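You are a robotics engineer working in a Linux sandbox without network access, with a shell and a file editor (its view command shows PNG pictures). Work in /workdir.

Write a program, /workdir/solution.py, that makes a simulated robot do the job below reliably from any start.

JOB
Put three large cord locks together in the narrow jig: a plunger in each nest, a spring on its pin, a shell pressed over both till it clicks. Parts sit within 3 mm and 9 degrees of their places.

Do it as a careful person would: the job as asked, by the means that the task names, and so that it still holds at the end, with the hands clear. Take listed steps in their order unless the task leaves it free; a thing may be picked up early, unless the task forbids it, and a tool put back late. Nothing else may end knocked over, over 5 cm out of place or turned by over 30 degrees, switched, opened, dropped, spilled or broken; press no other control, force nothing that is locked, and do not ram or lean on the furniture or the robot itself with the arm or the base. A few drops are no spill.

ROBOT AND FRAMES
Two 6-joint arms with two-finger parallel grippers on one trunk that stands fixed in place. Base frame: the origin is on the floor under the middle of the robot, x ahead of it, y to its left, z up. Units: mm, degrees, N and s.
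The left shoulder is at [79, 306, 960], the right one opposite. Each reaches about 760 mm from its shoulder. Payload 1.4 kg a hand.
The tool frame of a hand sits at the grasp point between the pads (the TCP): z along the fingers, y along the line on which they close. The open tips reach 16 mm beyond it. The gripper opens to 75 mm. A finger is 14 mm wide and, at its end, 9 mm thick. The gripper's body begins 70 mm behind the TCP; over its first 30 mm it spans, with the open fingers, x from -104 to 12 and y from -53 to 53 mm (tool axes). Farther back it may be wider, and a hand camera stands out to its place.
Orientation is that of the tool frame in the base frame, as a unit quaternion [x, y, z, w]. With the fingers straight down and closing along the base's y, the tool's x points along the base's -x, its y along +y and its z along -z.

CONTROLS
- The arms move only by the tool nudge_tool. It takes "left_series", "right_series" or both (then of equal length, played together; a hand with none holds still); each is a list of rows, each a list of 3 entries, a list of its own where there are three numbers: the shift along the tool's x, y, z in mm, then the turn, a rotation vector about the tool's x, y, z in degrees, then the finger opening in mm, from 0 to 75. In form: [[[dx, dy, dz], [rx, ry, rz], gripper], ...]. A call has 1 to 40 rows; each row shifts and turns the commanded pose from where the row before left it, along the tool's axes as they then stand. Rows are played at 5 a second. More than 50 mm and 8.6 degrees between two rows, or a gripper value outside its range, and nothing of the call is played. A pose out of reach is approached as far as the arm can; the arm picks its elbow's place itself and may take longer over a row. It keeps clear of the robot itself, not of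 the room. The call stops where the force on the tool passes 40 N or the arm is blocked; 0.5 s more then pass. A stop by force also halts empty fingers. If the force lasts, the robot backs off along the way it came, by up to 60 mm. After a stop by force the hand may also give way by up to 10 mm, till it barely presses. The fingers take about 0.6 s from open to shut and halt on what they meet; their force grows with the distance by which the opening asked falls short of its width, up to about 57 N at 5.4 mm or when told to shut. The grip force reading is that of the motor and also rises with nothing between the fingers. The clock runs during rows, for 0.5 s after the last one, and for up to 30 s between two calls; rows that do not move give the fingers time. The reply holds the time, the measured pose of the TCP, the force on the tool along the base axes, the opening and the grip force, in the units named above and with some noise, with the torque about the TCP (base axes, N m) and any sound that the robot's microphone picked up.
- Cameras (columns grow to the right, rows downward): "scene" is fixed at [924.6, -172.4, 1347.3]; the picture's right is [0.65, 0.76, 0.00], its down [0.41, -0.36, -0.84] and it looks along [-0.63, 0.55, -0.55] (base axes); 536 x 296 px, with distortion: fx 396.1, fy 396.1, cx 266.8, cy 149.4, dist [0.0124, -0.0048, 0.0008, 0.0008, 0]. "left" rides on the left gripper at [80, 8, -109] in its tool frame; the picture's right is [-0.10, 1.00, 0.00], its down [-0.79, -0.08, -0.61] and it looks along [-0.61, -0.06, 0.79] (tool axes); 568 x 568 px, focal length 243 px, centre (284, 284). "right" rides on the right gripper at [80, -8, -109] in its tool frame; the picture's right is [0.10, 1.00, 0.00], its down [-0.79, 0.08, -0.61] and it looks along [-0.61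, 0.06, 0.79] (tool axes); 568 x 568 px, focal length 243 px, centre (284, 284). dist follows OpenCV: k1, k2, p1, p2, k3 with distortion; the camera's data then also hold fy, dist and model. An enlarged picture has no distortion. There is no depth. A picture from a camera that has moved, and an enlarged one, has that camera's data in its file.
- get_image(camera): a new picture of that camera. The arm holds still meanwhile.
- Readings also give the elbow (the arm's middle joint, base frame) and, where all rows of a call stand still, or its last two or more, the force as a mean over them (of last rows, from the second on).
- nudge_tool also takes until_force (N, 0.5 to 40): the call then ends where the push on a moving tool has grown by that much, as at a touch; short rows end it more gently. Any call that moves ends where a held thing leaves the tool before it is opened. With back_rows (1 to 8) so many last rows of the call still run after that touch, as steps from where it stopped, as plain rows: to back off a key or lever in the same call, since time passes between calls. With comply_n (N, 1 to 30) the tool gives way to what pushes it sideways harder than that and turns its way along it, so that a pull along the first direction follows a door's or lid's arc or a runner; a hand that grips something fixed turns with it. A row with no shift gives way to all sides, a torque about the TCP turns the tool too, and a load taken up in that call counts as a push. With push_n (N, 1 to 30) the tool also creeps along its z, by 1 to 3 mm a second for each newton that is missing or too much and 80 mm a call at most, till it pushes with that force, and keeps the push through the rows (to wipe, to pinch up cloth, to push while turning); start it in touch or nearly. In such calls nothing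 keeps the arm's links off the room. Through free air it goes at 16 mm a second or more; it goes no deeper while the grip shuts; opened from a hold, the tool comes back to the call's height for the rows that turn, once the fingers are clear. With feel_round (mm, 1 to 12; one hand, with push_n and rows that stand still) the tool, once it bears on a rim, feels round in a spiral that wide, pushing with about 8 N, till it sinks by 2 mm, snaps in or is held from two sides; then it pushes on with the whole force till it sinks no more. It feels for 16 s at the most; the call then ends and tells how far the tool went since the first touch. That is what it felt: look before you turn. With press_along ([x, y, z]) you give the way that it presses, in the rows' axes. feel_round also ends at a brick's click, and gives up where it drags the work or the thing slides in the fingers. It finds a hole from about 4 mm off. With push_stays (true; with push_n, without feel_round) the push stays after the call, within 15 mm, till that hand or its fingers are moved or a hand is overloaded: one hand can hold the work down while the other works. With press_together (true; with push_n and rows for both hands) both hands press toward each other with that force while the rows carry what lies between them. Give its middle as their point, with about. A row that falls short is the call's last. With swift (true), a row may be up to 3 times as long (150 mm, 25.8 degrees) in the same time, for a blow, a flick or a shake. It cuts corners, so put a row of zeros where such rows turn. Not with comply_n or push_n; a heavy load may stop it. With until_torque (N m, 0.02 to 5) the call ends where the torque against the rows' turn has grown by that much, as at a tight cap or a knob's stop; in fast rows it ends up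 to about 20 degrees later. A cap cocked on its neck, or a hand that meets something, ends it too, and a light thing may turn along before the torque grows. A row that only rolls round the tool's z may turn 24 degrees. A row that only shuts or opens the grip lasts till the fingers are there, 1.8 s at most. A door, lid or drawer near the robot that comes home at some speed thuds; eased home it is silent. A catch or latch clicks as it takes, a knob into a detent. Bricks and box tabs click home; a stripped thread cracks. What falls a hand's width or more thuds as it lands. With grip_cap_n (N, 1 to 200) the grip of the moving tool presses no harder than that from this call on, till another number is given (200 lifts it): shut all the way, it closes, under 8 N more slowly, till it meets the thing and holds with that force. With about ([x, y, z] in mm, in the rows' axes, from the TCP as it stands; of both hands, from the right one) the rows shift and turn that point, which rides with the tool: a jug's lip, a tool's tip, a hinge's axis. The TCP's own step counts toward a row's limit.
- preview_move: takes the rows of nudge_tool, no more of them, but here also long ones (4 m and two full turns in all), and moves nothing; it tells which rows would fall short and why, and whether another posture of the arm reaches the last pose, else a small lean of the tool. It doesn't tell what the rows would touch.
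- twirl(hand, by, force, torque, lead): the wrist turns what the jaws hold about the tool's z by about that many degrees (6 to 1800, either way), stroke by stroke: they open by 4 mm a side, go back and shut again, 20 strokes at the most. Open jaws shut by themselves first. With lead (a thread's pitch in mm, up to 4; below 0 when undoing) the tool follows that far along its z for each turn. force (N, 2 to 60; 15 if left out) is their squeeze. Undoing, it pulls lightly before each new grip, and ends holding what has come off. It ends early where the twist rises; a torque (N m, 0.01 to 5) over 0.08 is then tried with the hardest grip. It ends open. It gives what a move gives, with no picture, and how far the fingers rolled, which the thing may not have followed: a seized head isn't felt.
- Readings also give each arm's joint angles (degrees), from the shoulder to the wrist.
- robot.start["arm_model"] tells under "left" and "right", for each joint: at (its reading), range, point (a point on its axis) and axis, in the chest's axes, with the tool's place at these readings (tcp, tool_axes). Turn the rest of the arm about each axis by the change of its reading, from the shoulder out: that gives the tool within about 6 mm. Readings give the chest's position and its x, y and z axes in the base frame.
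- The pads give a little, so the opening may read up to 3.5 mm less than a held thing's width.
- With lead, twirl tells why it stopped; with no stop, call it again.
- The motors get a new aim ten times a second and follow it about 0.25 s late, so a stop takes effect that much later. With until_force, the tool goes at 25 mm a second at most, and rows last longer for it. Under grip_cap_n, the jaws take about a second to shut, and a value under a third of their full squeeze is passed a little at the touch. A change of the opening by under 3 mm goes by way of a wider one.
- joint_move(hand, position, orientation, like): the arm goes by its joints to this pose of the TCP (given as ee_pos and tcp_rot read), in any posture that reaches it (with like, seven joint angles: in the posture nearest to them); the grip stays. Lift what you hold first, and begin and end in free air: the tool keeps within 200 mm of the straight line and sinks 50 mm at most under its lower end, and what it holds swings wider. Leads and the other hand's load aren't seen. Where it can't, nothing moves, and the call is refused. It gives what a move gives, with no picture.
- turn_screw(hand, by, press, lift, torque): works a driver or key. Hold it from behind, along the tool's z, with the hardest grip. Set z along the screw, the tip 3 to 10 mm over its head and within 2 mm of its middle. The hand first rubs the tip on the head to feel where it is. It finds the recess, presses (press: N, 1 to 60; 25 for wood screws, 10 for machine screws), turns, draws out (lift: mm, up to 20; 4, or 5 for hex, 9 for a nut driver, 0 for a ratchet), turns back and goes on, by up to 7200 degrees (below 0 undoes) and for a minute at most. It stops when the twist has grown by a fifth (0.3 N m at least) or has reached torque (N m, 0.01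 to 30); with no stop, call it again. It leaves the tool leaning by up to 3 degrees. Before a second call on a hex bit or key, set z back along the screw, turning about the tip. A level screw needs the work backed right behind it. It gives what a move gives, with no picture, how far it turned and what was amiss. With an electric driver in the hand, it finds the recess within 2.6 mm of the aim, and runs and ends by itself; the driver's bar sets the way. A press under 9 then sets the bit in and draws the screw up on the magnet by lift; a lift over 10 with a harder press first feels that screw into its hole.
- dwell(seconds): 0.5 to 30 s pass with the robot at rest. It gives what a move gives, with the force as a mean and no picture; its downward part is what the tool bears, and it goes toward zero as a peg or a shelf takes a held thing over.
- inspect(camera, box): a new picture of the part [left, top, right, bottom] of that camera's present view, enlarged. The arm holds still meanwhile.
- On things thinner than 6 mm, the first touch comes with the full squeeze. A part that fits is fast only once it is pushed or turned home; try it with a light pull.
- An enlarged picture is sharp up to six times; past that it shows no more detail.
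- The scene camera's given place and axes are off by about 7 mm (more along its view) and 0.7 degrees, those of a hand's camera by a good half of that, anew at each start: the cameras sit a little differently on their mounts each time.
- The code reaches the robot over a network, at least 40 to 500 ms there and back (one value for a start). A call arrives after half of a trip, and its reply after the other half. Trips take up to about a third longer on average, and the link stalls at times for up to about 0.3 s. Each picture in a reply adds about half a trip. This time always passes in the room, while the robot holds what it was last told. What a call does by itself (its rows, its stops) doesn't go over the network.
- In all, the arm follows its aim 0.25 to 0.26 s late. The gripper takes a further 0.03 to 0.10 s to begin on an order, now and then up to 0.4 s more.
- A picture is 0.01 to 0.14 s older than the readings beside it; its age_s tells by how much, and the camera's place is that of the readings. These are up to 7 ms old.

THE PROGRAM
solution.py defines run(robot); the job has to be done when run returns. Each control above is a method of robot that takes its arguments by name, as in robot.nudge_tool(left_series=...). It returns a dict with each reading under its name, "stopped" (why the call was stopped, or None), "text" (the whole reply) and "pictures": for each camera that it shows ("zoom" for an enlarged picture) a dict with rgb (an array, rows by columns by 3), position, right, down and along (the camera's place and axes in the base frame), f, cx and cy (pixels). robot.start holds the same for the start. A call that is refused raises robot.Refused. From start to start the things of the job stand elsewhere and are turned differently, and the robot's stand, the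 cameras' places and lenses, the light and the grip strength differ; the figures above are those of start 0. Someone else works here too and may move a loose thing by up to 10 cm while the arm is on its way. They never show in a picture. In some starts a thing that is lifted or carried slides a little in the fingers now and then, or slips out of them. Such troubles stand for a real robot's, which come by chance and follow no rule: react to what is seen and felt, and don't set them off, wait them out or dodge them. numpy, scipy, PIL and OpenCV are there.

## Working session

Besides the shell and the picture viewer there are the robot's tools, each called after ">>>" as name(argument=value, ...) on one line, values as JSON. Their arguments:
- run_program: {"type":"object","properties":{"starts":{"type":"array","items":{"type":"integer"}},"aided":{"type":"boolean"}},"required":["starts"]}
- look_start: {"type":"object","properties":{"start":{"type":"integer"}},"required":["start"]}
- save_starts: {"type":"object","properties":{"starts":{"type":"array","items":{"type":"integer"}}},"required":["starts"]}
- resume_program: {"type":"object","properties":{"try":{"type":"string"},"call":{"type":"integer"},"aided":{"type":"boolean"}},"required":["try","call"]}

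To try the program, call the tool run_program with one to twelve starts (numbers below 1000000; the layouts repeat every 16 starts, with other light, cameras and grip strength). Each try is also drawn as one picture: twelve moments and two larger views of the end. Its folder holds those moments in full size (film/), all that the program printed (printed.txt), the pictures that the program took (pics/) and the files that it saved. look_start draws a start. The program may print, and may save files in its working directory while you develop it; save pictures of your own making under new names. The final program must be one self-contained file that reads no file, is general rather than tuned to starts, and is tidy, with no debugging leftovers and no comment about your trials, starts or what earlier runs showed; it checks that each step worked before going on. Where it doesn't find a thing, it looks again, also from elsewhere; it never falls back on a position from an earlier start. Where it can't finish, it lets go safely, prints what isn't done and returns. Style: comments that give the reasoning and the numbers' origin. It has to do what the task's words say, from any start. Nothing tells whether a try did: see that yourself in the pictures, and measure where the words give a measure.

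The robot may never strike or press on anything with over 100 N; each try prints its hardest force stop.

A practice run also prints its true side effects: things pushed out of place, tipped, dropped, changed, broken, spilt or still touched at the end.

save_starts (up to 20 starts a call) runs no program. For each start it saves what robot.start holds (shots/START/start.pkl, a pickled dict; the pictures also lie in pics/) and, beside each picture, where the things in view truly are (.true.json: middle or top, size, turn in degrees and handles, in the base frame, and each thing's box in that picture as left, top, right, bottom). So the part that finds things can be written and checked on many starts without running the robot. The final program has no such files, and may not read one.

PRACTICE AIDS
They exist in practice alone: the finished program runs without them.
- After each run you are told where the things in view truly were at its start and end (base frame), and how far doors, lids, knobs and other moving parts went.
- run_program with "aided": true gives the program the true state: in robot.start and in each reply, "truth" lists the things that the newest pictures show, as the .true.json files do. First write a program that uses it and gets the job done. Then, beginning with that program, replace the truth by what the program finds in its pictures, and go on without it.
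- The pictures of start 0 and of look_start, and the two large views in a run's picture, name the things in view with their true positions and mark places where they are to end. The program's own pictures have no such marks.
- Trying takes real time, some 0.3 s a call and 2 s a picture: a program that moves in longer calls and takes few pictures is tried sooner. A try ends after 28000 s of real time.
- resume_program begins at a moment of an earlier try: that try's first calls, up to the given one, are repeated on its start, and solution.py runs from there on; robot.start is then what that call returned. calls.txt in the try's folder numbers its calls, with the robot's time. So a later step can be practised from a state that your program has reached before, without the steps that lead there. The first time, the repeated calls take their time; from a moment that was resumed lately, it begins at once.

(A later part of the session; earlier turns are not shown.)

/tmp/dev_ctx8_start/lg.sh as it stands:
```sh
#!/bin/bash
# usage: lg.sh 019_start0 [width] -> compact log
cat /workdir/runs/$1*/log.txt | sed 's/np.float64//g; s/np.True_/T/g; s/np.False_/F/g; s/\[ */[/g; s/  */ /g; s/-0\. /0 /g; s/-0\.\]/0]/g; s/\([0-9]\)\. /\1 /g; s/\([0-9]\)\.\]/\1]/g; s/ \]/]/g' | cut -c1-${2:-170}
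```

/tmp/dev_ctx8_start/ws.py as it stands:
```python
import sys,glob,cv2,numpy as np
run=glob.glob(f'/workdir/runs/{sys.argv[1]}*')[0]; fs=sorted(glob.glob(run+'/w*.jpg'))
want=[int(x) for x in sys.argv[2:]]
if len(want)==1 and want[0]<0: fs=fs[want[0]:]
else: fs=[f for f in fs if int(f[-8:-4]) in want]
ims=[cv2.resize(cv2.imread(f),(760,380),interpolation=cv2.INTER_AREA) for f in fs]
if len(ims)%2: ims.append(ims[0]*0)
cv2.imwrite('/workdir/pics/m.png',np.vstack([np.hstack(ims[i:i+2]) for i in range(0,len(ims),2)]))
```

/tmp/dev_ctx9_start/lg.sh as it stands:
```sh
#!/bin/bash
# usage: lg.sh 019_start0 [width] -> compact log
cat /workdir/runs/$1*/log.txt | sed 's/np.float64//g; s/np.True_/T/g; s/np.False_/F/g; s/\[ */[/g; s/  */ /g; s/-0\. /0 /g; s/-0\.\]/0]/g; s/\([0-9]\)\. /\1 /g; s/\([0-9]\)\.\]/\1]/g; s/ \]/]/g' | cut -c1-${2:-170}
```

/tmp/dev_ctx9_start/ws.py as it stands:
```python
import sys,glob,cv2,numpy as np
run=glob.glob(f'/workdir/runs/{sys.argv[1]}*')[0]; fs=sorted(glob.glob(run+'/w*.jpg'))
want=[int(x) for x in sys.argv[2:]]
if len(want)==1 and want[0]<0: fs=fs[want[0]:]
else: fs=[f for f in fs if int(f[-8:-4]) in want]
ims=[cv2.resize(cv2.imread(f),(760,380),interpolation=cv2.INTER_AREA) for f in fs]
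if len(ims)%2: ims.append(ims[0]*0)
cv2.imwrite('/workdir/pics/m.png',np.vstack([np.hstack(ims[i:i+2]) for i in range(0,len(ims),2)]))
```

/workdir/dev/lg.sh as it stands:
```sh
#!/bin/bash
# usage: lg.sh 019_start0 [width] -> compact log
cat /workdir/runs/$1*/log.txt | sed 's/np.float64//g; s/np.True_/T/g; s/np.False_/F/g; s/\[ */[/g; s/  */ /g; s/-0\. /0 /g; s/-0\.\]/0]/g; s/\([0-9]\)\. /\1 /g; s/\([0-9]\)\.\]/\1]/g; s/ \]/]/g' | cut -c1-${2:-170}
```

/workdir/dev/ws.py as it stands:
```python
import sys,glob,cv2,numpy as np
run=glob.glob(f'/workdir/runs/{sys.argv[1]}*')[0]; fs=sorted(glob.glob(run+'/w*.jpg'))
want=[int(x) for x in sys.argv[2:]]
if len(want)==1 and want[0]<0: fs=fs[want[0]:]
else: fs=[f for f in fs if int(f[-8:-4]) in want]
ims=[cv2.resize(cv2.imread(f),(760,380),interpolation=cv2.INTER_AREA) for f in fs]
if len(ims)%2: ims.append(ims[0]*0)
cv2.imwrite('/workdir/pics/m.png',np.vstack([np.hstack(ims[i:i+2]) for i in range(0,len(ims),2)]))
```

```bash
cd /workdir/dev; ./lg.sh 028_start22 135 | grep -v "^ fix\|^ obs\|^ seek" | head -220
```

```text
 grip 1 14 14.3 
 grip 4 14 14.1 
survey 11 [588 3 740] board [1 -138.7 0] leaflet [7.5 143.5 0] cpu 11
order ['pl2', 'sp2', 'sh2', 'pl1', 'sp1', 'sh1', 'pl0', 'sp0', 'sh0'] cpu 1
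review t=12
 note 27 cpu 18 unsure set()
 found shell [51.1 -156 23] up [-0.1 0 1] doubt 0.0 nest None home False
 found plunger [184.9 -99.7 11.4] up [0 0 1] doubt 0.0 nest None home False
 found shell [-5.4 -49.7 14] up [0.1 0 1] doubt 0.0 nest None home False
 found shell [-77.2 -60 6.5] up [0 1 0] doubt 0.0 nest None home False
 found plunger [-43.9 -188.5 20.4] up [0 0 1] doubt 0.0 nest None home False
 found plunger [-180.3 -41.2 11.4] up [0 0 1] doubt 0.0 nest None home False
 found spring [-76.3 -172.6 17.4] up [0 0 1] doubt 0.0 nest None home False
 found spring [-117 -287.7 8.4] up [0 0 1] doubt 0.0 nest None home False
 found spring [-148.4 -64.8 8.4] up [0 0 1] doubt 0.0 nest None home False
FETCH plunger 2 t=12 call 27
 grasp left cost 4.6 (seat 1.2) [-180.3 -41.2 11.4] axis [0 1 0] tilt 48 rough False stroke None cpu 0
 confirm 35 plunger [-180.4 -41 11.2] up [0 0 1] doubt 0.0 nest None home False moved [0 0.2 -0.2]
 grasp left cost 4.5 (seat 1.2) [-180.4 -41 11.2] axis [0 1 0] tilt 48 rough False stroke None cpu 0
 at 18.1 miss [-1.9 1 -0.7 0.5 -0.4 -0.4] side 0.5 F2 n1 
 at 0.0 miss [-1 0.2 -0.1 0.2 -0.5 -0.1] side 0.6 F2 n1 
 grip 42 0 5.2 
 target t=80 final True [68.5 0 28.8] up [0 0 1] tilt 50 cpu 0
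 at 10.0 miss [1.3 0.5 1.1 0.4 0.2 0.2] side 0.1 F3 n1 
 at 1.0 miss [1.4 -0.1 1.7 0.6 -1.5 0.2] side -0.5 F2 n1 
 grip 57 14.2 14.3 
 examine 60 2 [('plunger', True, False, '[-0.4 0 -0.3]')]
FETCH spring 2 t=108 call 60
 grasp left cost 2.0 (seat 1.1) [-117 -287.7 8.4] axis [0.9 -0.3 0] tilt 48 rough False stroke None cpu 1
 confirm 66 spring [-116.9 -287.8 8.5] up [0 0 1] doubt 0.0 nest None home False moved [0 -0.2 0.1]
 grasp left cost 2.0 (seat 1.1) [-116.9 -287.8 8.5] axis [0.9 -0.5 0] tilt 48 rough False stroke None cpu 0
 at 14.7 miss [-1.3 -0.1 0.4 -0.1 0.2 0.6] side -1.1 F3 n1 
 at 14.7 miss [0.4 -0.1 1.2 -0.2 0.4 0.6] side -0.7 F2 n1 
 at 0.0 miss [0.4 -1 1 0.1 0.7 0.2] side -0.8 F2 n1 
 grip 78 0 4.0 
 target t=141 final True [68 0.1 40.2] up [0 0 1] tilt 48 cpu 0
 at 12.3 miss [0.1 1 -0.4 -0.2 0 0.9] side 1.0 F1 n1 
 at 12.3 miss [0.4 1.3 -1.3 -0.2 0.2 1] side 1.2 F2 n1 
 at 12.3 miss [-0.4 0.3 0.3 -0.2 0 0.7] side 0.4 F1 n3 
 at 5.0 miss [-0.2 0.1 -1 -0.2 -0.3 0.7] side 0.1 F2 n1 
 grip 100 13.0 12.8 
 spring? True [0.98 0.97 0.99 0 0 0 0]
 examine 103 2 [('plunger', True, False, '[-0.5 -0.1 -0.3]'), ('spring', True, False, '[-0.5 -0.1 -0.3]')]
FETCH shell 2 t=178 call 103
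 grasp right cost 6.3 (seat 2.7) [51.1 -156 23] axis [1 0 0] tilt 39 rough False stroke None cpu 0
Setback: the shell does not lie where it was seen
review t=209
 note 130 cpu 14 unsure set()
 found shell [51.1 -156 23] up [-0.1 0 1] doubt 3.0 nest None home False
FETCH shell 2 t=215 call 130
 grasp right cost 10.6 (seat 2.7) [-5.4 -49.7 14] axis [0 1 0] tilt 35 rough False stroke None cpu 7
 confirm 136 shell [-5.4 -49.7 13.8] up [0.1 0 1] doubt 0.0 nest None home False moved [0 0 -0.3]
 grasp right cost 10.6 (seat 2.7) [-5.4 -49.7 13.8] axis [0 1 0] tilt 35 rough False stroke None cpu 0
 at 23.2 miss [0.3 1.1 -2.1 0.4 1.7 0] side -0.4 F1 n1 
 at 0.0 miss [-0.8 0.2 -1.7 1.1 1.1 -0.5] side -0.1 F2 n1 
 BLOCKED
 at 23.2 miss [-2.7 0 0.1 0.1 0 -0.4] side 1.7 F1 n1 
 at 23.2 miss [1 0.3 0.3 0 0.3 -0.2] side -0.3 F1 n1 
 at 0.0 miss [0 0.1 -0.3 0.3 0.2 -0.4] side -0.0 F2 n1 
 grip 153 0 11.5 
 target t=285 final False [-5 -259 14] up [0 0 1] tilt 29 cpu 0
 at 5.0 miss [0.3 -1.9 0.8 -0.3 0.2 0.3] side -0.9 F2 n1 
 slide 164 [0 0 -5.5] [-2.1 -1.1 4] None
 grip 165 20.5 20.8 
 confirm 170 shell [-3.4 -260.6 14.4] up [0.1 0 1] doubt 0.0 nest None home False moved [1.2 -0.8 -0.2]
FETCH shell 2 t=306 call 170
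 grasp left cost 3.3 (seat 2.7) [-3.4 -260.6 14.4] axis [0 -1 0] tilt 45 rough False stroke None cpu 0
 confirm 178 shell [-3.4 -260.5 14.5] up [0.1 0 1] doubt 0.0 nest None home False moved [0 0 0.1]
 grasp left cost 3.2 (seat 2.7) [-3.4 -260.5 14.5] axis [0 -1 0] tilt 44 rough False stroke None cpu 0
 at 23.4 miss [2.3 1.6 -0.5 0.1 0 0.5] side 1.1 F2 n1 
 at 23.4 miss [1.2 0 0 0.1 -0.1 0.6] side -0.2 F2 n1 
 at 0.0 miss [0.6 -0.1 -0.2 -0.1 0.2 0.7] side -0.2 F2 n1 
 grip 188 0 11.5 
 target t=348 final True [68 -0.1 38.1] up [0 0 1] tilt 51 cpu 0
 spring? True [0.99 0.97 0.99 0 0 0 0]
 spring? True [1 1 1 0.02 0.02 0.02 0.01]
 at 27.4 miss [0.3 0.7 -0.9 0.3 -0.2 -0.5] side 0.6 F1 n1 
 spring? True [1 1 1 0.02 0.02 0.02 0.02]
 at 27.4 miss [-0.9 0.1 -0.5 0.1 0.3 -0.5] side 0.4 F2 n3 
 at 19.0 miss [0.5 0.3 -1.7 0.1 0.1 -0.6] side 0.1 F1 n1 
 at 11.5 miss [0.3 0.2 -0.6 0.1 0 -0.5] side 0.1 F2 n1 
 at 4.0 miss [-0.8 0 -0.5 0 0.5 -0.7] side 0.2 F2 n1 
 slide 213 [0 0 -2] [0.8 0.1 2.1] None
 bear 214 10 [4.6 -2.6 8.3] snap
 bear 215 0 [4.9 -2.5 0.3] None
 grip 216 20.5 20.4 
 examine 219 2 [('shell', True, True, '[-0.2 -0.1 -0.3]'), ('plunger', True, False, '[-0.4 -0.2 -0.3]'), ('spring', True, False, '[-0.5
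FETCH plunger 1 t=395 call 219
 grasp left cost 3.3 (seat 0.2) [-43.9 -188.5 20.4] axis [0 1 0] tilt 36 rough False stroke None cpu 0
 confirm 225 plunger [-43.5 -188.7 20.8] up [0 0 1] doubt 0.0 nest None home False moved [0.2 -0.4 0.4]
 grasp left cost 3.1 (seat 0.2) [-43.5 -188.7 20.8] axis [0 1 0] tilt 36 rough False stroke None cpu 0
 at 17.7 miss [-1.6 -0.2 -0.1 -0.1 -0.1 0] side 1.1 F1 n1 
 at 17.7 miss [0.2 1 0.2 -0.3 -0.1 0.3] side 0.2 F0 n1 
 at 0.0 miss [0.4 0.4 1 -0.1 0 0.2] side 0.4 F2 n1 
 grip 235 0 5.4 
 target t=428 final True [0 0 28.8] up [0 0 1] tilt 36 cpu 0
 at 10.0 miss [1.1 0.8 0.3 1.3 -2.6 -0.2] side 0.4 F1 n1 
 at 10.0 miss [-0.5 -0.1 -0.9 0.5 -0.3 -0.2] side 0.1 F2 n1 
 at 1.0 miss [0.8 0 1.5 0.4 -0.3 -0.3] side -0.2 F1 n1 
 grip 252 14.4 14.4 
 examine 255 1 [('plunger', True, False, '[0.1 0 -0.4]')]
FETCH spring 1 t=458 call 255
 grasp left cost 0.5 (seat 0.2) [-148.4 -64.8 8.4] axis [1 0 0] tilt 36 rough False stroke None cpu 0
 confirm 261 spring [-149 -64.3 8] up [0 0 1] doubt 0.0 nest None home False moved [-0.1 0.8 -0.4]
 grasp left cost 0.5 (seat 0.2) [-149 -64.3 8] axis [0.3 0.9 0] tilt 36 rough False stroke None cpu 0
 at 14.2 miss [-1.7 -0.6 -1.1 0.5 0 -0.7] side -0.4 F2 n1 
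 at 0.0 miss [0.5 -0.4 -0.1 0.4 0 -0.7] side -0.5 F2 n1 
 grip 270 0 3.6 
 target t=492 final True [0.1 0 40.2] up [0 0 1] tilt 36 cpu 0
 at 12.3 miss [-2 1 0.1 0 0.2 0.8] side 1.5 F1 n1 
 at 12.3 miss [0.1 0.1 -0.5 0 0 0.7] side 0.0 F1 n3 
 at 5.0 miss [0 -0.2 -0.9 -0.1 0.2 0.7] side -0.2 F0 n1 
 grip 289 12.6 12.7 
 spring? True [1 1 0.99 0.12 0.03 0 0]
 examine 292 1 [('plunger', True, False, '[0.2 0.2 -0.3]'), ('spring', True, False, '[0.2 0.2 -0.3]')]
FETCH shell 1 t=526 call 292
 grasp right cost 11.8 (seat 1.5) [51.1 -156 23] axis [0 1 0] tilt 18 rough False stroke None cpu 11
 confirm 299 shell [51.5 -156.2 23.2] up [-0.1 0 1] doubt 0.0 nest None home False moved [0.2 -0.4 0.2]
 grasp right cost 8.8 (seat 1.5) [51.5 -156.2 23.2] axis [0 1 0] tilt 17 rough False stroke None cpu 0
 at 22.5 miss [0.8 1.8 -0.7 -0.6 0 0.4] side 1.6 F2 n2 
 at 22.5 miss [0.3 0.2 0.7 -0.4 -0.2 0.6] side 0.2 F1 n1 
 at 0.0 miss [-1.3 0.1 -0.2 -0.1 -0.5 0.7] side 0.3 F2 n1 
 grip 310 0 11.6 
 target t=582 final False [-5 -259 14] up [0 0 1] tilt 24 cpu 0
 at 5.0 miss [1.2 -2.3 0.4 -0.4 -0.4 0.6] side -1.9 F1 n1 
 slide 321 [0 0 -5.1] [0.9 -0.4 3.4] None
 grip 322 20.6 20.4 
 confirm 327 shell [-4.9 -258.7 14.1] up [-0.1 0 1] doubt 0.0 nest None home False moved [-0.9 1.7 -0.4]
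FETCH shell 1 t=603 call 327
 grasp left cost 2.0 (seat 1.5) [-4.9 -258.7 14.1] axis [0 -1 0] tilt 43 rough False stroke None cpu 0
 confirm 335 shell [-4.9 -258.6 14.1] up [-0.1 0 1] doubt 0.0 nest None home False moved [0 0 0]
 grasp left cost 2.0 (seat 1.5) [-4.9 -258.6 14.1] axis [0 -1 0] tilt 42 rough False stroke None cpu 0
 at 23.4 miss [-0.8 1.4 -0.8 -0.5 0 0.2] side 1.3 F2 n1 
 at 23.4 miss [-0.3 0.8 1.1 -0.4 -0.1 0.3] side 0.5 F2 n2 
 at 0.0 miss [0.6 0.3 -0.2 -0.4 0 0.3] side 0.5 F2 n1 
 grip 346 0 11.6 
 target t=644 final True [0.2 0.2 38.1] up [0 0 1] tilt 36 cpu 0
 spring? True [1 1 1 0 0 0.13 0.21]
 spring? None [0.57 0.56 0.53 0.04 0.06 0.17 0.21]
 at 27.4 miss [0 0.2 -0.8 -0.7 -0.6 0.3] side 0.2 F1 n1 
 at 19.0 miss [-0.3 -0.1 -0.7 -0.9 0.1 0.3] side -0.0 F1 n1 
 at 11.5 miss [-1 -0.1 -0.4 -1 1.3 0.3] side 0.2 F0 n1 
 at 4.0 miss [-0.8 0 -1.9 -0.5 -0.1 0.3] side 0.3 F1 n1 
 slide 366 [0 0 -0.6] [0.6 -0.8 1.2] None
 bear 367 10 [2 -1.9 9.3] snap
 bear 368 0 [-7.9 4.5 0.5] None
 grip 369 20.6 20.4 
 examine 372 1 [('shell', True, True, '[-0.3 0 -0.3]'), ('plunger', True, False, '[0.2 0.1 -0.3]'), ('spring', True, False, '[0.2 0.2 -
FETCH plunger 0 t=682 call 372
 grasp right cost 6.1 (seat 0.0) [184.9 -99.7 11.4] axis [0 1 0] tilt 27 rough False stroke None cpu 20
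 confirm 379 plunger [184.6 -99.6 11.3] up [0 0 1] doubt 0.0 nest None home False moved [-0.2 0.3 -0.1]
 grasp right cost 6.2 (seat 0.0) [184.6 -99.6 11.3] axis [0 1 0] tilt 27 rough False stroke None cpu 0
 at 17.3 miss [-2.4 1.5 -2.1 -0.1 -0.3 -0.1] side 1.1 F1 n3 
 at 17.3 miss [-0.6 0 -1.7 0 -0.1 0] side 0.1 F1 n2 
 at 0.0 miss [-0.7 0.2 -0.7 0 -0.1 0] side 0.1 F1 n1 
 grip 392 0 5.3 
 target t=749 final False [-110 -259 11.4] up [0 0 1] tilt 27 cpu 0
 at 5.0 miss [-0.2 -3.5 -0.1 -0.3 0 -0.3] side 0.2 F1 n1 
 slide 403 [0 0 -4.6] [-2.2 -1.5 4.5] None
 grip 404 14.3 14.3 
 confirm 409 plunger [-110.1 -261.3 11.8] up [0 0 1] doubt 0.0 nest None home False moved [0.2 0.1 -0.4]
FETCH plunger 0 t=771 call 409
 grasp left cost 0.0 (seat 0.0) [-110.1 -261.3 11.8] axis [0 -1 0] tilt 21 rough False stroke None cpu 0
 confirm 416 plunger [-109.8 -261.3 11.9] up [0 0 1] doubt 0.0 nest None home False moved [0.1 -0.2 0.2]
 grasp left cost 0.0 (seat 0.0) [-109.8 -261.3 11.9] axis [0 -1 0] tilt 21 rough False stroke None cpu 0
 at 16.9 miss [2 1.4 -0.9 -0.1 0 0.3] side 1.0 F2 n1 
 at 0.0 miss [0.6 1 0.2 -0.2 -0.2 0.2] side 0.8 F2 n1 
 grip 423 0 5.4 
 target t=804 final True [-68.5 0 28.8] up [0 0 1] tilt 21 cpu 0
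 at 10.0 miss [-0.7 0.1 1.1 0.1 0 -0.4] side 0.3 F1 n1 
 at 1.0 miss [-0.2 -0.1 1 0.2 -0.1 -0.4] side -0.0 F1 n1 
 grip 437 14.4 14.3 
 examine 440 0 [('plunger', True, False, '[-0.2 0.1 -0.5]')]
FETCH spring 0 t=827 call 440
 grasp left cost 3.2 (seat 0.0) [-76.3 -172.6 17.4] axis [0.8 -0.6 0] tilt 42 rough False stroke None cpu 0
 confirm 446 spring [-76.4 -172.7 17.2] up [0 0 1] doubt 0.0 nest None home False moved [-0.1 0.1 -0.2]
 grasp left cost 3.2 (seat 0.0) [-76.4 -172.7 17.2] axis [0.8 -0.6 0] tilt 42 rough False stroke None cpu 0
 at 14.5 miss [-0.9 -0.6 -1.3 0.2 0.5 -0.3] side 0.2 F0 n1 
 at 0.0 miss [0.7 -0.8 0.8 0.2 0.5 -0.1] side 0.0 F0 n1 
 grip 453 0 3.9 
 target t=856 final True [-68.9 0.1 40] up [0 0 1] tilt 42 cpu 0
 at 12.3 miss [1.1 2.2 1.9 -0.1 -0.6 -0.3] side 1.7 F1 n1 
 at 12.3 miss [0 0.3 -1.8 -0.1 -0.4 -0.5] side 0.3 F2 n2 
 at 12.3 miss [0.2 0.5 0.7 -0.2 0 -0.5] side 0.4 F2 n3 
 at 5.0 miss [3.4 1.3 2.5 0.1 -1 -0.6] side -0.0 F4 n1 
 BLOCKED
 at 12.3 miss [-1.9 0.2 -3.7 -0.4 -0.3 -0.7] side 0.9 F2 n1 
 at 12.3 miss [0.4 0.7 2.8 0.1 0.1 -0.5] side 0.5 F2 n3 
 at 12.3 miss [-0.1 0.4 -0.2 0 0.3 -0.5] side 0.4 F1 n2 
 at 5.0 miss [0.8 0.3 0.4 0.2 -0.2 -0.5] side -0.0 F2 n1 
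 grip 492 12.9 12.7 
 spring? True [1 0.98 0.98 0 0 0.23 0.27]
 examine 495 0 [('plunger', True, False, '[-0.1 0.2 -0.5]'), ('spring', True, False, '[0 0.3 -0.5]')]
FETCH shell 0 t=932 call 495
 grasp left cost 16.0 (seat 1.2) [-77.2 -60 6.5] axis [-1 0 0] tilt 45 rough False stroke None cpu 8
Setback: the shell is hidden from both cameras
FETCH shell 0 t=957 call 502
 grasp left cost 20.0 (seat 1.2) [-77.2 -60 6.5] axis [-1 0 0] tilt 45 rough False stroke None cpu 8
Setback: the shell is hidden from both cameras
FETCH shell 0 t=974 call 509
 grasp right cost 23.1 (seat 1.2) [-77.2 -60 6.5] axis [-1 0 0] tilt 18 rough False stroke None cpu 9
 confirm 517 shell [-77.5 -59.9 6.2] up [0 1 0] doubt 0.0 nest None home False moved [-0.1 0.3 -0.3]
 grasp right cost 23.1 (seat 1.2) [-77.5 -59.9 6.2] axis [-1 0 0] tilt 21 rough False stroke None cpu 0
 at 14.4 miss [0.3 -0.4 -1.3 0.3 -0.1 -0.3] side -0.5 F1 n1 
 at 0.0 miss [-0.4 -0.3 -1.3 0.4 -0.1 -0.3] side -0.3 F0 n1 
 grip 524 0 39.9 
 target t=1021 final False [-5 -259 6.5] up [0 1 0] tilt 21 cpu 1
 at 5.0 miss [-0.8 -3.4 3.1 -0.3 -0.3 -0.3] side -0.5 F2 n1 
 at 5.0 miss [-1.2 -1 0.7 -0.2 -0.2 -0.1] side 0.8 F2 n1 
 slide 538 [0 0 -5.3] [-3.4 -1 7.7] None
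 grip 539 48.9 49.2 
 confirm 544 shell [-6.8 -259.8 7] up [0 1 0] doubt 0.0 nest None home False moved [-0.5 0.3 -0.7]
FETCH shell 0 t=1045 call 544
 grasp left cost 8.9 (seat 1.2) [-6.8 -259.8 7] axis [-1 0 0] tilt 48 rough False stroke None cpu 0
 confirm 552 shell [-7 -259.9 6.7] up [0 1 0] doubt 0.0 nest None home False moved [-0.2 0.1 -0.3]
 grasp left cost 8.9 (seat 1.2) [-7 -259.9 6.7] axis [-1 0 0] tilt 48 rough False stroke None cpu 0
 at 15.5 miss [-1.1 0.7 -0.1 0.3 -0.8 0.3] side 0.8 F3 n1 
 at 0.0 miss [-0.6 0.5 0.1 0.2 0.3 0.4] side 0.6 F3 n1 
 grip 559 0 40.0 
 target t=1081 final True [-68.5 0.3 37.9] up [0 0 1] tilt 42 cpu 0
```

View /workdir/runs/028_start22/film.png

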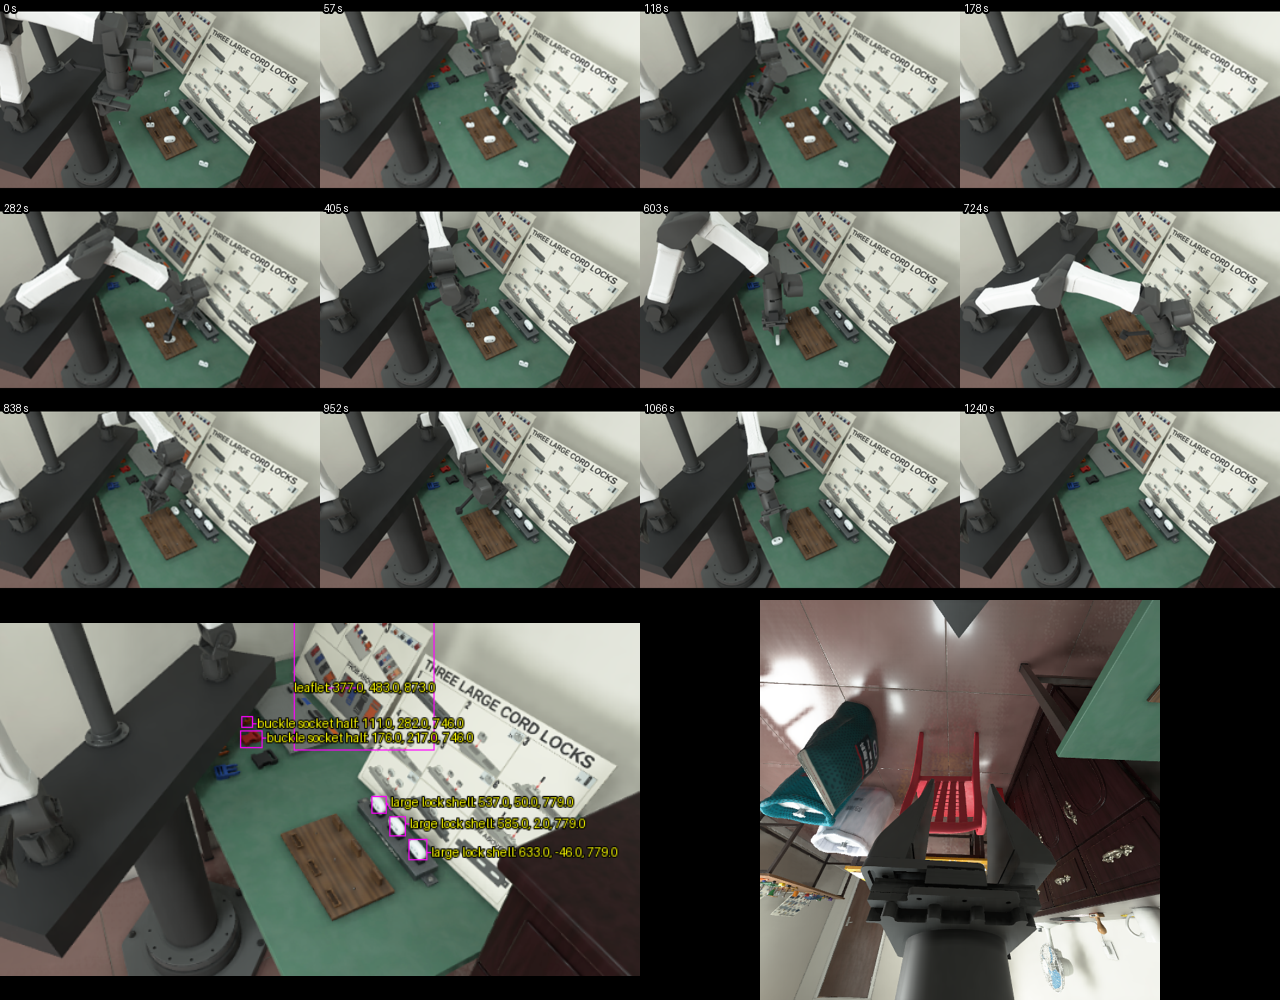

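```bash
cd /workdir/dev; ./lg.sh 028_start22 150 | awk '/t=1081/{f=1} f' | grep -v "^ fix" | head -70;  ./lg.sh 028_start22 150 | grep -B6 "Setback"; ./lg.sh 028_start22 200 | grep "^ obs" | grep -o "fngs[-0-9]*\| m.*" | tr '\n' ' ' | sed 's/fngs/f/g; s/  / /g' | cut -c1-1800
```

```text
 target t=1081 final True [-68.5 0.3 37.9] up [0 0 1] tilt 42 cpu 0
 obs 566 jigo84 brdo- fngs82 pls99 plo100 shs97 sho95 m-1.8-0.5
 spring? None [0 0 0 0 0 0 0.02]
 obs 569 jigo87 brdo- fngs79 pls99 plo99 shs97 sho67 | sh [-0.2 0 -0.2] [0.1 -2.1 0.1] m-1.9-0.4
 seek shell 0.82 [0.2 0 0.2 0.1 2.3 0.1] cpu 1.1
 obs 569 jigo87 brdo- fngs80 pls99 plo100 shs97 sho67 | sh [-0.2 0 -0.3] [0.2 -2.5 0.2] m-1.9-0.4
 spring? None [0 0 0 0 0 0 0]
 at 27.4 miss [-3.1 1.2 0.3 -2.8 1.2 0.4] side 1.3 F1 n1 
 obs 575 jigo85 brdo- fngs0 pls100 plo77 shs94 sho88 | sh [0.2 0 0.2] [0 2.4 0] m-1.9-0.3
 spring? None [0 0 0 0 0 0 0]
 at 27.4 miss [0.2 1.7 0.7 2.4 0.5 -0.4] side 1.7 F2 n4 
 obs 579 jigo87 brdo- fngs79 pls100 plo100 shs100 sho79 m-2.0-0.2
 spring? None [0 0 0 0 0 0 0]
 at 27.4 miss [-0.9 1 0.4 -0.3 0.2 -0.1] side 1.0 F1 n2 
 obs 583 jigo86 brdo- fngs81 pls100 plo100 shs100 sho90 m-2.1-0.2
 spring? None [0 0 0 0 0 0 0]
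 at 27.4 miss [-0.5 2.5 0.7 0.3 0.2 0.3] side 2.5 F1 n2 
 obs 587 jigo86 brdo- fngs78 pls100 plo97 shs100 sho95 m-2.1-0.3
 spring? None [0 0 0 0 0 0 0]
 at 27.4 miss [0 0.8 -0.6 0.1 0.2 0] side 0.8 F2 n2 
 obs 590 jigo87 brdo- fngs80 pls100 plo100 shs100 sho81 m-2.2-0.0
 spring? None [0 0 0 0 0 0 0]
 at 27.4 miss [-1.1 0.9 -0.4 -0.5 0.1 0] side 1.0 F2 n1 
 obs 593 jigo87 brdo- fngs78 pls100 plo100 shs97 sho63 m-2.2-0.1
 seek shell 0.79 [0.2 0 0.4 0 2.6 0] cpu 1.1
 obs 593 jigo87 brdo- fngs78 pls100 plo100 shs100 sho64 | sh [-0.1 0.1 -0.5] [-0.2 -2.7 0] m-2.2-0.2
 spring? None [0 0 0 0 0 0 0]
 at 27.4 miss [-0.6 0.7 0.4 -2.4 0.1 -0.1] side 0.7 F1 n1 
 obs 596 jigo85 brdo- fngs0 shs98 sho92 | sh [0.3 0 0.2] [0 2.5 0] m-2.2-0.4
 at 19.0 miss [0.2 4.3 5.8 1.5 -0.2 0.1] side 4.3 F4 n1 
 BLOCKED
 obs 600 jigo87 brdo- fngs78 pls100 plo100 shs100 sho66 m-2.2-0.1
 seek shell 0.72 [-0.2 0 -0.4 -0.2 -2.4 0.1] cpu 1.0
 obs 600 jigo87 brdo- fngs76 pls100 plo100 shs98 sho71 m-2.2-0.0
 spring? None [0 0 0 0 0 0 0]
 at 27.4 miss [-1.1 0.3 -0.9 -3.9 0.2 -0.4] side 0.3 F1 n1 
 obs 604 jigo84 brdo- fngs75 pls100 plo72 shs97 sho95 | sh [0.3 0 0.6] [0.2 4.5 -0.1] m-2.3-0.2
 spring? None [0 0 0.01 0.03 0.04 0 0.02]
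 at 27.4 miss [-0.7 3.3 1.3 3.5 -0.3 0.6] side 3.3 F2 n2 
 obs 609 jigo87 brdo- fngs78 pls100 plo100 shs97 sho84 m-2.3-0.2
 spring? None [0 0 0 0 0 0 0]
 at 27.4 miss [-0.5 1.3 0.7 -0.1 0.3 0.1] side 1.3 F3 n3 
 obs 613 jigo86 brdo- fngs75 pls100 plo100 shs97 sho73 m-2.4-0.1
 spring? None [0 0 0 0 0 0 0]
 at 27.4 miss [-0.6 0.3 0.1 -1.8 0.1 -0.1] side 0.3 F2 n2 
 obs 616 jigo83 brdo- fngs0 shs98 sho99 m-2.4+0.1
 at 19.0 miss [-0.2 0.8 0.3 0.2 0.1 0.1] side 0.8 F1 n1 
 obs 619 jigo87 brdo- fngs77 shs100 sho100 m-2.4-0.2
 at 11.5 miss [-0.4 0.8 -0.2 0.2 -0.3 0.1] side 0.8 F3 n1 
 obs 622 jigo88 brdo- fngs77 shs100 sho100 m-2.4-0.3
 at 4.0 miss [0.1 0.9 0.2 0.3 -0.4 0.1] side 0.9 F3 n1 
 slide 623 [0 0 -2.7] [-5.3 5.7 2.8] None
 bear 624 10 [0.6 -3.6 8.8] snap
 bear 625 0 [4.9 -6.8 0.8] None
 grip 626 49.0 49.0 
 obs 629 jigo86 brdo- fngs79 m-2.5-0.2
 seek shell 1.0 [0.4 0.2 -3.7 -0.4 1.7 0.3] cpu 0.6
 obs 629 jigo89 brdo- fngs79 shs99 sho100 m-2.5-0.1
 examine 629 0 [('shell', True, True, '[0.4 0.2 0.2]'), ('plunger', True, False, '[0.4 0 -0.5]'), ('spring', True, False, '[0 0.3 -0.5]')]
review t=1206
 note 647 cpu 13 unsure set()
All three cord locks are put together.
END 648 1239.7
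 examine 103 2 [('plunger', True, False, '[-0.5 -0.1 -0.3]'), ('spring', True, False, '[-0.5 -0.1 -0.3]')]
FETCH shell 2 t=178 call 103
 grasp right cost 6.3 (seat 2.7) [51.1 -156 23] axis [1 0 0] tilt 39 rough False stroke None cpu 0
 fix 106 right 0.93
 fix 108 right 0.96
 obs 112 jigo- brdo96 fngs85 m0.2+0.0
Setback: the shell does not lie where it was seen
--
 spring? True [1 0.98 0.98 0 0 0.23 0.27]
 examine 495 0 [('plunger', True, False, '[-0.1 0.2 -0.5]'), ('spring', True, False, '[0 0.3 -0.5]')]
FETCH shell 0 t=932 call 495
 grasp left cost 16.0 (seat 1.2) [-77.2 -60 6.5] axis [-1 0 0] tilt 45 rough False stroke None cpu 8
 fix 497 left 0.9
 obs 501 jigo91 brdo91 fngs96 m-2.2+1.6
Setback: the shell is hidden from both cameras
FETCH shell 0 t=957 call 502
 grasp left cost 20.0 (seat 1.2) [-77.2 -60 6.5] axis [-1 0 0] tilt 45 rough False stroke None cpu 8
 fix 504 left 0.9
 obs 508 jigo90 brdo91 fngs92 m-2.1+1.5
Setback: the shell is hidden from both cameras
f100 m0.1+0.0 f100 m-0.4-0.1 f100 m-0.2-0.1 f- m-0.1-0.1 f94 m-1.3-0.4 f94 m-1.9-0.7 f89 m-2.1-0.4 f82 m-2.0-0.0 f82 m-2.1-0.1 f86 m-2.1+0.0 f90 m-2.0+0.2 f92 m-2.0+0.2 f86 m-2.0+0.2 f95 m-2.1-0.0 f92 m-1.9+0.3 f83 m-1.9-0.1 f83 m-1.9-0.2 f82 m-2.0-0.2 f88 m-2.0-0.2 f88 m-2.0+0.0 f88 m-2.0+0.0 f85 m0.2+0.0 f78 m0.6+0.3 f- m0.6+0.0 f- m0.7+0.3 f- m0.5-0.0 f- m0.6-0.0 f- m0.7+0.2 f- m0.5-0.1 f80 m0.1-0.7 f78 m-0.1-0.4 f90 m-0.7-1.3 f91 m-2.1-0.7 f91 m-2.2-0.1 f90 m-2.2+0.0 f87 m-2.2+0.2 f85 m-2.2-0.0 f90 m-1.9-0.1 f88 m-1.9-0.3 f87 m-2.0-0.5 f94 m-2.1-0.8 f92 m-2.2-0.8 f92 m-2.3-0.4 f87 m-2.3+0.3 f87 m-2.3+0.3 f0 m-2.3+0.1 f96 m-2.2+1.3 f91 m-2.1+1.3 f90 m-2.1+0.9 f94 m-2.1+0.4 f93 m-1.9+0.3 f87 m-1.8-0.3 f89 m-1.9-0.2 f87 m-1.9-0.2 f88 m-1.9+0.0 f88 m-1.9+0.0 f86 m-2.0+0.2 f90 m-2.1-0.9 f90 m-2.2-0.9 f88 m-2.4-1.1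 f95 m-2.2+0.6 f94 m-2.2+0.5 f92 m-2.2+0.4 f86 m-2.2+0.5 f89 m-2.2+0.5 f89 m-2.2+0.4 f94 m-0.2+1.0 f99 m-0.0+0.5 f96 m0.3+1.5 f90 m0.6+1.6 f99 m0.6+0.4 f90 m0.6-0.0 f94 m0.6+0.0 f94 m0.6+0.0 f86 m-2.2-0.3 f83 m-2.2+0.1 f88 m-2.2-0.0 f87 m-2.2+0.0 f93 m-2.2+0.0 f92 m-1.9+0.3 f92 m-1.9+0.0 f91 m-1.9+0.2 f89 m-1.9+0.1 f91 m-1.9-0.1 f91 m-2.0+0.1 f91 m-2.0+0.1 f99 m0.6+0.0 f96 m0.6+0.4 f97 m0.6+0.3 f99 m0.6+0.4 f100 m0.6+0.3 f84 m0.5-0.7 f84 m0.5-0.1 f92 m0.3-0.9 f92 m-2.1-0.6 f91 m-2.1-0.1 f78 m-2.1+0.1 f83 m-2.1-0.2 f91 m-1.9-0.2 f85 m-2.0-0.4 f83 m-2.0-0.2 f82 m-2.0-0.1 f82 m-2.0-0.1 f87 m-1.9-0.0 f86 m-1.9+0.0 f94 m-1.9+0.2 f87 m-1.8-0.0 f93 m-1.8-0.1 f90 m-1.8-0.1 f90 m-1.9-0.5 f89 m-2.0-0.4 f93 m-2.2-0.2 f89 m-2.2-0.2 f91 m-2.2-0.2 f89 m-2.3-0.3 f91 m-2.3-0.3 f93 m-2.4+0.5 f93 m-2.4+0.5 f96 m-2.2+1.6 f92 m-2.1+1.5 f0 m0.5+1.0 f91 m0.5+1.1 f79 m0.6+0.8 f0 m0.7+0.8 f0 m0.6-0.1 f83 m0.6-0.1 f88 m0.5-0.1 f76 m0.4-0.8 f85 m-1.9+0.8 f87 m-1.9+0.1 f90 m-2.0-0.2 f86 m
```

```bash
cd /workdir/dev; ./lg.sh 028_start20 150 | sed -n '1,/t=3[0-9][0-9] call/p' | cut -c1-150
```

```text
 grip 1 14 14.2 
 grip 4 14 14.7 
survey 11 [617 50 740] board [1.9 -139.1 0] leaflet [6.5 213 0] cpu 11
order ['pl2', 'sp2', 'sh2', 'pl1', 'sp1', 'sh1', 'pl0', 'sp0', 'sh0'] cpu 1
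review t=11
 note 25 cpu 14 unsure set()
 found shell [96.8 -241.1 14.1] up [0.1 0 1] doubt 0.0 nest None home False
 found shell [-152.3 -206.7 14] up [0.1 0 1] doubt 0.0 nest None home False
 found shell [-124.2 -30.2 14] up [0.1 0 1] doubt 0.0 nest None home False
 found plunger [153.8 -94 11.4] up [0 0 1] doubt 0.2 nest None home False
 found plunger [-63.9 -237.5 11.4] up [0 0 1] doubt 0.0 nest None home False
 found plunger [-73.7 -36.6 11.4] up [0 0 1] doubt 0.0 nest None home False
 found spring [-10.7 -281.2 8.4] up [0 0 1] doubt 0.0 nest None home False
 found spring [90.6 -163.8 17.4] up [0 0 1] doubt 0.0 nest None home False
 found spring [-245.9 -162.8 8.4] up [0 0 1] doubt 0.0 nest None home False
FETCH plunger 2 t=11 call 25
 grasp left cost 3.1 (seat 2.3) [-63.9 -237.5 11.4] axis [0 1 0] tilt 48 rough False stroke None cpu 0
 fix 27 left 0.95
 fix 29 left 0.98
 obs 33 jigo99 brdo94 fngs82 m1.3+0.1
 obs 33 plo97 pls99 | pl [-2.6 -1 0.2] [-0.1 -0.1 -3.6]
 confirm 33 plunger [-64 -237.4 11.6] up [0 0 1] doubt 0.0 nest None home False moved [-0.1 0.1 0.2]
 grasp left cost 3.1 (seat 2.3) [-64 -237.4 11.6] axis [0 1 0] tilt 48 rough False stroke None cpu 0
 obs 36 jigo96 brdo94 fngs89 pls99 plo96 m1.2-0.1
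 at 18.1 miss [-2.2 0.2 -0.2 -0.3 -0.4 0.1] side 1.3 F2 n1 
 obs 39 jigo93 brdo94 fngs93 pls100 plo95 m1.2+0.0
 at 18.1 miss [-0.7 -0.1 -0.2 -0.5 -0.3 0.5] side 0.3 F1 n1 
 obs 42 jigo98 brdo90 fngs93 pls97 plo95 m1.2+0.1
 at 0.0 miss [-0.5 0.1 -0.1 -0.2 -0.7 0.1] side 0.3 F2 n1 
 grip 43 0 5.5 
 obs 46 jigo99 brdo95 fngs97 pls100 plo98 m1.2+0.3
 target t=76 final True [68.5 0 28.8] up [0 0 1] tilt 50 cpu 0
 fix 48 left 0.95
 obs 50 jigo92 brdo- fngs91 pls98 plo91 m1.1-0.8
 obs 53 jigo93 brdo- fngs89 pls99 plo89 m0.7-1.4
 at 10.0 miss [-0.1 0.1 1.6 0.9 -1.4 0] side 0.1 F2 n1 
 obs 57 jigo94 brdo- fngs91 pls99 plo95 m0.5-1.4
 at 10.0 miss [0.4 -1.2 1.5 0.1 -0.7 -0.1] side -1.2 F2 n2 
 obs 63 jigo94 brdo- fngs89 pls100 plo96 m0.2-1.3
 at 10.0 miss [-0.5 -0.3 0.8 -0.2 -0.2 0] side -0.1 F2 n4 
 obs 66 jigo93 brdo- fngs87 pls100 plo96 m0.1-1.2
 at 1.0 miss [1 0 1.4 -0.2 -0.6 0] side -0.3 F3 n1 
 grip 67 14.5 14.3 
 obs 70 jigo97 brdo- fngs84 | tool [-0.3 0.6 -1.5] [0.3 -0.1 0] m-0.0-0.6
 seek shell 0.39 [1.9 0.3 -9.2 1.4 26.7 1.6] cpu 0.6
 seek plunger 0.98 [-0.5 0.1 -4.3 -0.3 -0.2 0.2] cpu 0.6
 obs 70 jigo97 brdo- fngs84 pls95 plo98 | tool [-0.3 0.5 -1.5] [0.3 -0.1 0] m-0.0-0.6
 examine 70 2 [('plunger', True, False, '[-0.5 0 -0.3]')]
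FETCH spring 2 t=116 call 70
 grasp left cost 1.9 (seat 1.1) [-10.7 -281.2 8.4] axis [0.3 0.9 0] tilt 48 rough False stroke None cpu 0
 fix 72 left 0.98
 obs 76 jigo- brdo95 fngs83 m-0.1-0.0
 obs 76 spo100 sps99 | sp [-1.3 0.7 0.3] [0.1 0 0]
 confirm 76 spring [-10.6 -281 8.7] up [0 0 1] doubt 0.0 nest None home False moved [0.2 0.1 0.3]
 grasp left cost 1.9 (seat 1.1) [-10.6 -281 8.7] axis [0.8 0.6 0] tilt 48 rough False stroke None cpu 0
 fix 78 left 0.96
 obs 81 jigo- brdo- fngs0 sps99 spo100 m-0.1-0.1
 at 14.7 miss [-1.1 -0.7 -0.9 0.1 -0.2 0.5] side -0.7 F3 n1 
 obs 84 jigo- brdo- fngs0 sps98 spo100 m-0.1-0.1
 at 0.0 miss [-0.3 -0.8 -1.1 0.2 0 0.4] side -0.8 F3 n1 
 grip 85 0 3.6 
 obs 88 jigo- brdo- fngs94 sps100 spo100 m-0.2-0.1
 target t=142 final True [68 0.1 40.2] up [0 0 1] tilt 48 cpu 0
 fix 90 left 0.97
 obs 92 jigo93 brdo- fngs88 pls94 plo94 sps61 spo100 | sp [1 0 0.8] [0 0 0] m-0.2-1.0
 obs 95 jigo93 brdo- fngs95 pls94 plo94 sps76 spo100 m-0.4-0.7
 at 12.3 miss [1.8 0.5 1.9 -0.1 -0.4 0.2] side -0.0 F1 n1 
 obs 98 jigo94 brdo- fngs95 pls94 plo95 sps71 spo100 m-0.5-0.8
 at 12.3 miss [0.7 0.3 1.1 -0.1 -0.3 0.2] side 0.1 F2 n1 
 obs 101 jigo94 brdo- fngs96 sps65 spo79 | sp [2.8 0 2.5] [0 0 0] m-0.7-0.9
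 at 5.0 miss [-0.4 -0.3 -2.8 -0.1 -0.1 0.2] side -0.2 F2 n1 
 BLOCKED
 obs 105 jigo94 brdo- fngs97 pls95 plo95 sps60 spo59 | sp [1.2 0 1.1] [0 0 0] m-0.8-0.6
 seek spring 1.0 [-2.3 0.1 -5.3 -0.4 -9.5 0.2] cpu 0.9
 obs 105 jigo94 brdo- fngs97 pls95 plo95 sps99 spo100 m-0.8-0.7
 at 12.3 miss [-0.3 -0.5 4.5 3.4 -8.1 0.4] side -0.4 F2 n1 
Setback: the left arm was stopped: stopped in row 6 (left hand): the force on the tool passed its limit at 40 N (the readings are from after the stop)
 fix 112 left 0.98
 obs 114 jigo92 brdo92 fngs97 sps0 spo98 | sp [-2.8 0 -2.5] [0 0 0] | tool [-0.8 1.5 -0.6] [-0.4 0.1 0] m-1.0-1.6
 target t=196 final True [68.1 -0.3 40.3] up [0 0 1] tilt 48 cpu 0
 fix 116 left 0.93
 obs 118 jigo87 brdo- fngs93 pls93 plo98 sps0 spo86 | sp [1.6 0 1.4] [0 0 0] m-0.9+0.0
 obs 121 jigo94 brdo- fngs95 pls94 plo97 sps77 spo65 | sp [1.9 0 1.7] [0 0 0] m-0.9+0.0
 seek spring 0.95 [2.1 -0.1 -11 -0.5 -27.4 0.2] cpu 0.9
 obs 121 jigo94 brdo- fngs95 pls94 plo97 sps- spo95 m-0.9+0.0
Setback: the spring has turned in the fingers
 fix 123 left 0.93
 obs 125 jigo94 brdo- fngs89 sps- spo94 m-0.9-0.9
Setback: no place was found to put the spring
 fix 127 left 0.93
 obs 129 jigo- brdo- fngs85 sps- spo94 m-0.8+0.1
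 PUT AWAY
 fix 131 left 0.96
 slide 132 [0 0 -2.5] [0.4 -1.5 2.6] None
 slide 133 [0 0 -2.5] [-1.6 1.7 3.4] None
 slide 134 [0 0 -2.5] [0.2 0.3 3.7] None
 slide 135 [0 0 -2.5] [-1.3 1.9 1.8] None
 slide 136 [0 0 -2.5] [-1.2 1.4 2.3] None
 slide 137 [0 0 -2.5] [-0.3 1.4 3.8] None
 slide 138 [0 0 -2.5] [-1.6 0.6 2.2] None
 slide 139 [0 0 -2.5] [-0.4 0.8 3] None
 slide 140 [0 0 -2.5] [-2 1.8 2.8] None
 slide 141 [0 0 -2.5] [-1.3 1.2 2.7] None
 slide 142 [0 0 -2.5] [-1.3 1.1 2.5] None
 slide 143 [0 0 -2.5] [-2.6 4 3.2] None
 slide 144 [0 0 -2.5] [-0.1 -0.5 2.8] None
 slide 145 [0 0 -2.5] [-3.3 4.1 3.2] None
 slide 146 [0 0 -2.5] [-2.4 3.4 3.3] None
 slide 147 [0 0 -2.5] [-0.3 2 3.2] None
 grip 148 12.7 13.0 
review t=263
 note 164 cpu 10 unsure set()
 gone plunger [-73.7 -36.6 11.4] up [0 0 1] doubt 0.0 nest None home False
 gone spring [-109.2 -257.7 9.3] up [0.3 -0.3 0.9] doubt 0.0 nest None home False
 found plunger [-235.8 -77.5 3.1] up [0 1 0] doubt 0.0 nest None home False
 found spring [-92.3 -261.4 8.4] up [0 0 1] doubt 0.0 nest None home False
FETCH spring 2 t=270 call 164
 grasp left cost 2.0 (seat 1.1) [-92.3 -261.4 8.4] axis [0.9 -0.3 0] tilt 48 rough False stroke None cpu 0
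 fix 166 left 0.97
 obs 170 jigo- brdo85 fngs89 m-0.9+0.6
 obs 170 spo100 sps99 | sp [0.4 1.2 0.3] [-0.1 -0.1 7.3]
 confirm 170 spring [-98.3 -259.8 2.9] up [0 1 0] doubt 0.0 nest None home False moved [-3.1 5.4 -5.5]
 grasp right cost 9.5 (seat 1.1) [-98.3 -259.8 2.9] axis [1 0 0] tilt 36 rough False stroke None cpu 10
FETCH spring 2 t=294 call 170
 grasp left cost 4.7 (seat 1.1) [-245.9 -162.8 8.4] axis [-0.6 0.8 0] tilt 48 rough False stroke None cpu 0
 fix 173 left 0.97
 obs 177 jigo65 brdo- fngs96 m-0.9+0.0
 obs 177 spo100 sps97
 confirm 177 spring [-245.5 -163.1 8.4] up [0 0 1] doubt 0.0 nest None home False moved [0.1 -0.4 0]
 grasp left cost 4.7 (seat 1.1) [-245.5 -163.1 8.4] axis [-0.6 0.8 0] tilt 48 rough False stroke None cpu 0
 obs 181 jigo69 brdo- fngs93 sps98 spo96 m-0.9-0.0
 at 14.7 miss [-0.4 -0.1 0.5 -0.3 0.5 0.5] side 0.7 F2 n2 
 obs 184 jigo79 brdo- fngs81 sps- spo85 m-0.9-0.0
 at 0.0 miss [-0.8 -0.8 -0.1 -0.4 0.5 0.6] side 0.5 F2 n1 
 grip 185 0 3.7 
 obs 188 jigo64 brdo- fngs99 sps100 spo75 m-0.8+0.2
 target t=335 final True [68 0.3 40.3] up [0 0 1] tilt 48 cpu 0
 fix 190 left 0.95
 obs 192 jigo91 brdo- fngs89 pls95 plo94 sps100 spo100 m-0.8-0.7
 obs 195 jigo93 brdo- fngs94 pls95 plo94 sps99 spo100 m-1.0-0.2
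 at 12.3 miss [0.9 -1.1 1.5 0.6 -0.3 -0.6] side -1.3 F2 n1 
 obs 198 jigo93 brdo- fngs97 pls93 plo94 sps93 spo100 m-1.0-0.4
 at 12.3 miss [0.7 0.2 0.5 0.4 0.3 -0.5] side -0.0 F1 n1 
 obs 201 jigo93 brdo- fngs94 sps98 spo88 m-1.1-0.2
 at 5.0 miss [-0.2 -0.3 0 0.4 0.2 -0.4] side -0.2 F2 n1 
 grip 202 12.7 12.7 
 obs 205 jigo91 brdo- fngs88 m-1.2-0.4
 seek shell 0.28 [2.3 0.8 -6.2 2.4 -0.4 -0.1] cpu 1.0
 seek plunger 0.96 [-0.4 0 -4.2 -0.1 0.3 0.3] cpu 0.9
 obs 205 jigo91 brdo- fngs88 pls98 plo96 m-1.2-0.4
 spring? True [1 0.99 1 0 0 0 0]
 examine 205 2 [('plunger', True, False, '[-0.4 0 -0.1]'), ('spring', True, False, '[-0.4 0 -0.1]')]
FETCH shell 2 t=365 call 205
```

```bash
cd /workdir/dev; python ws.py 028_start20 88 92 98 101 105 114 118 121; sed -n 100,114p ../runs/028_start20/calls.txt | cut -c1-200
```

```text
100 163.4 s inspect
101 163.7 s inspect
102 166.8 s nudge_tool
103 169.1 s nudge_tool
104 169.3 s inspect
105 169.6 s inspect
106 178.5 s nudge_tool
107 187.3 s nudge_tool
108 188.2 s nudge_tool
109 189.1 s nudge_tool
110 191.0 s nudge_tool
111 195.7 s nudge_tool
112 195.9 s get_image
113 196.4 s inspect
114 196.8 s inspect
```

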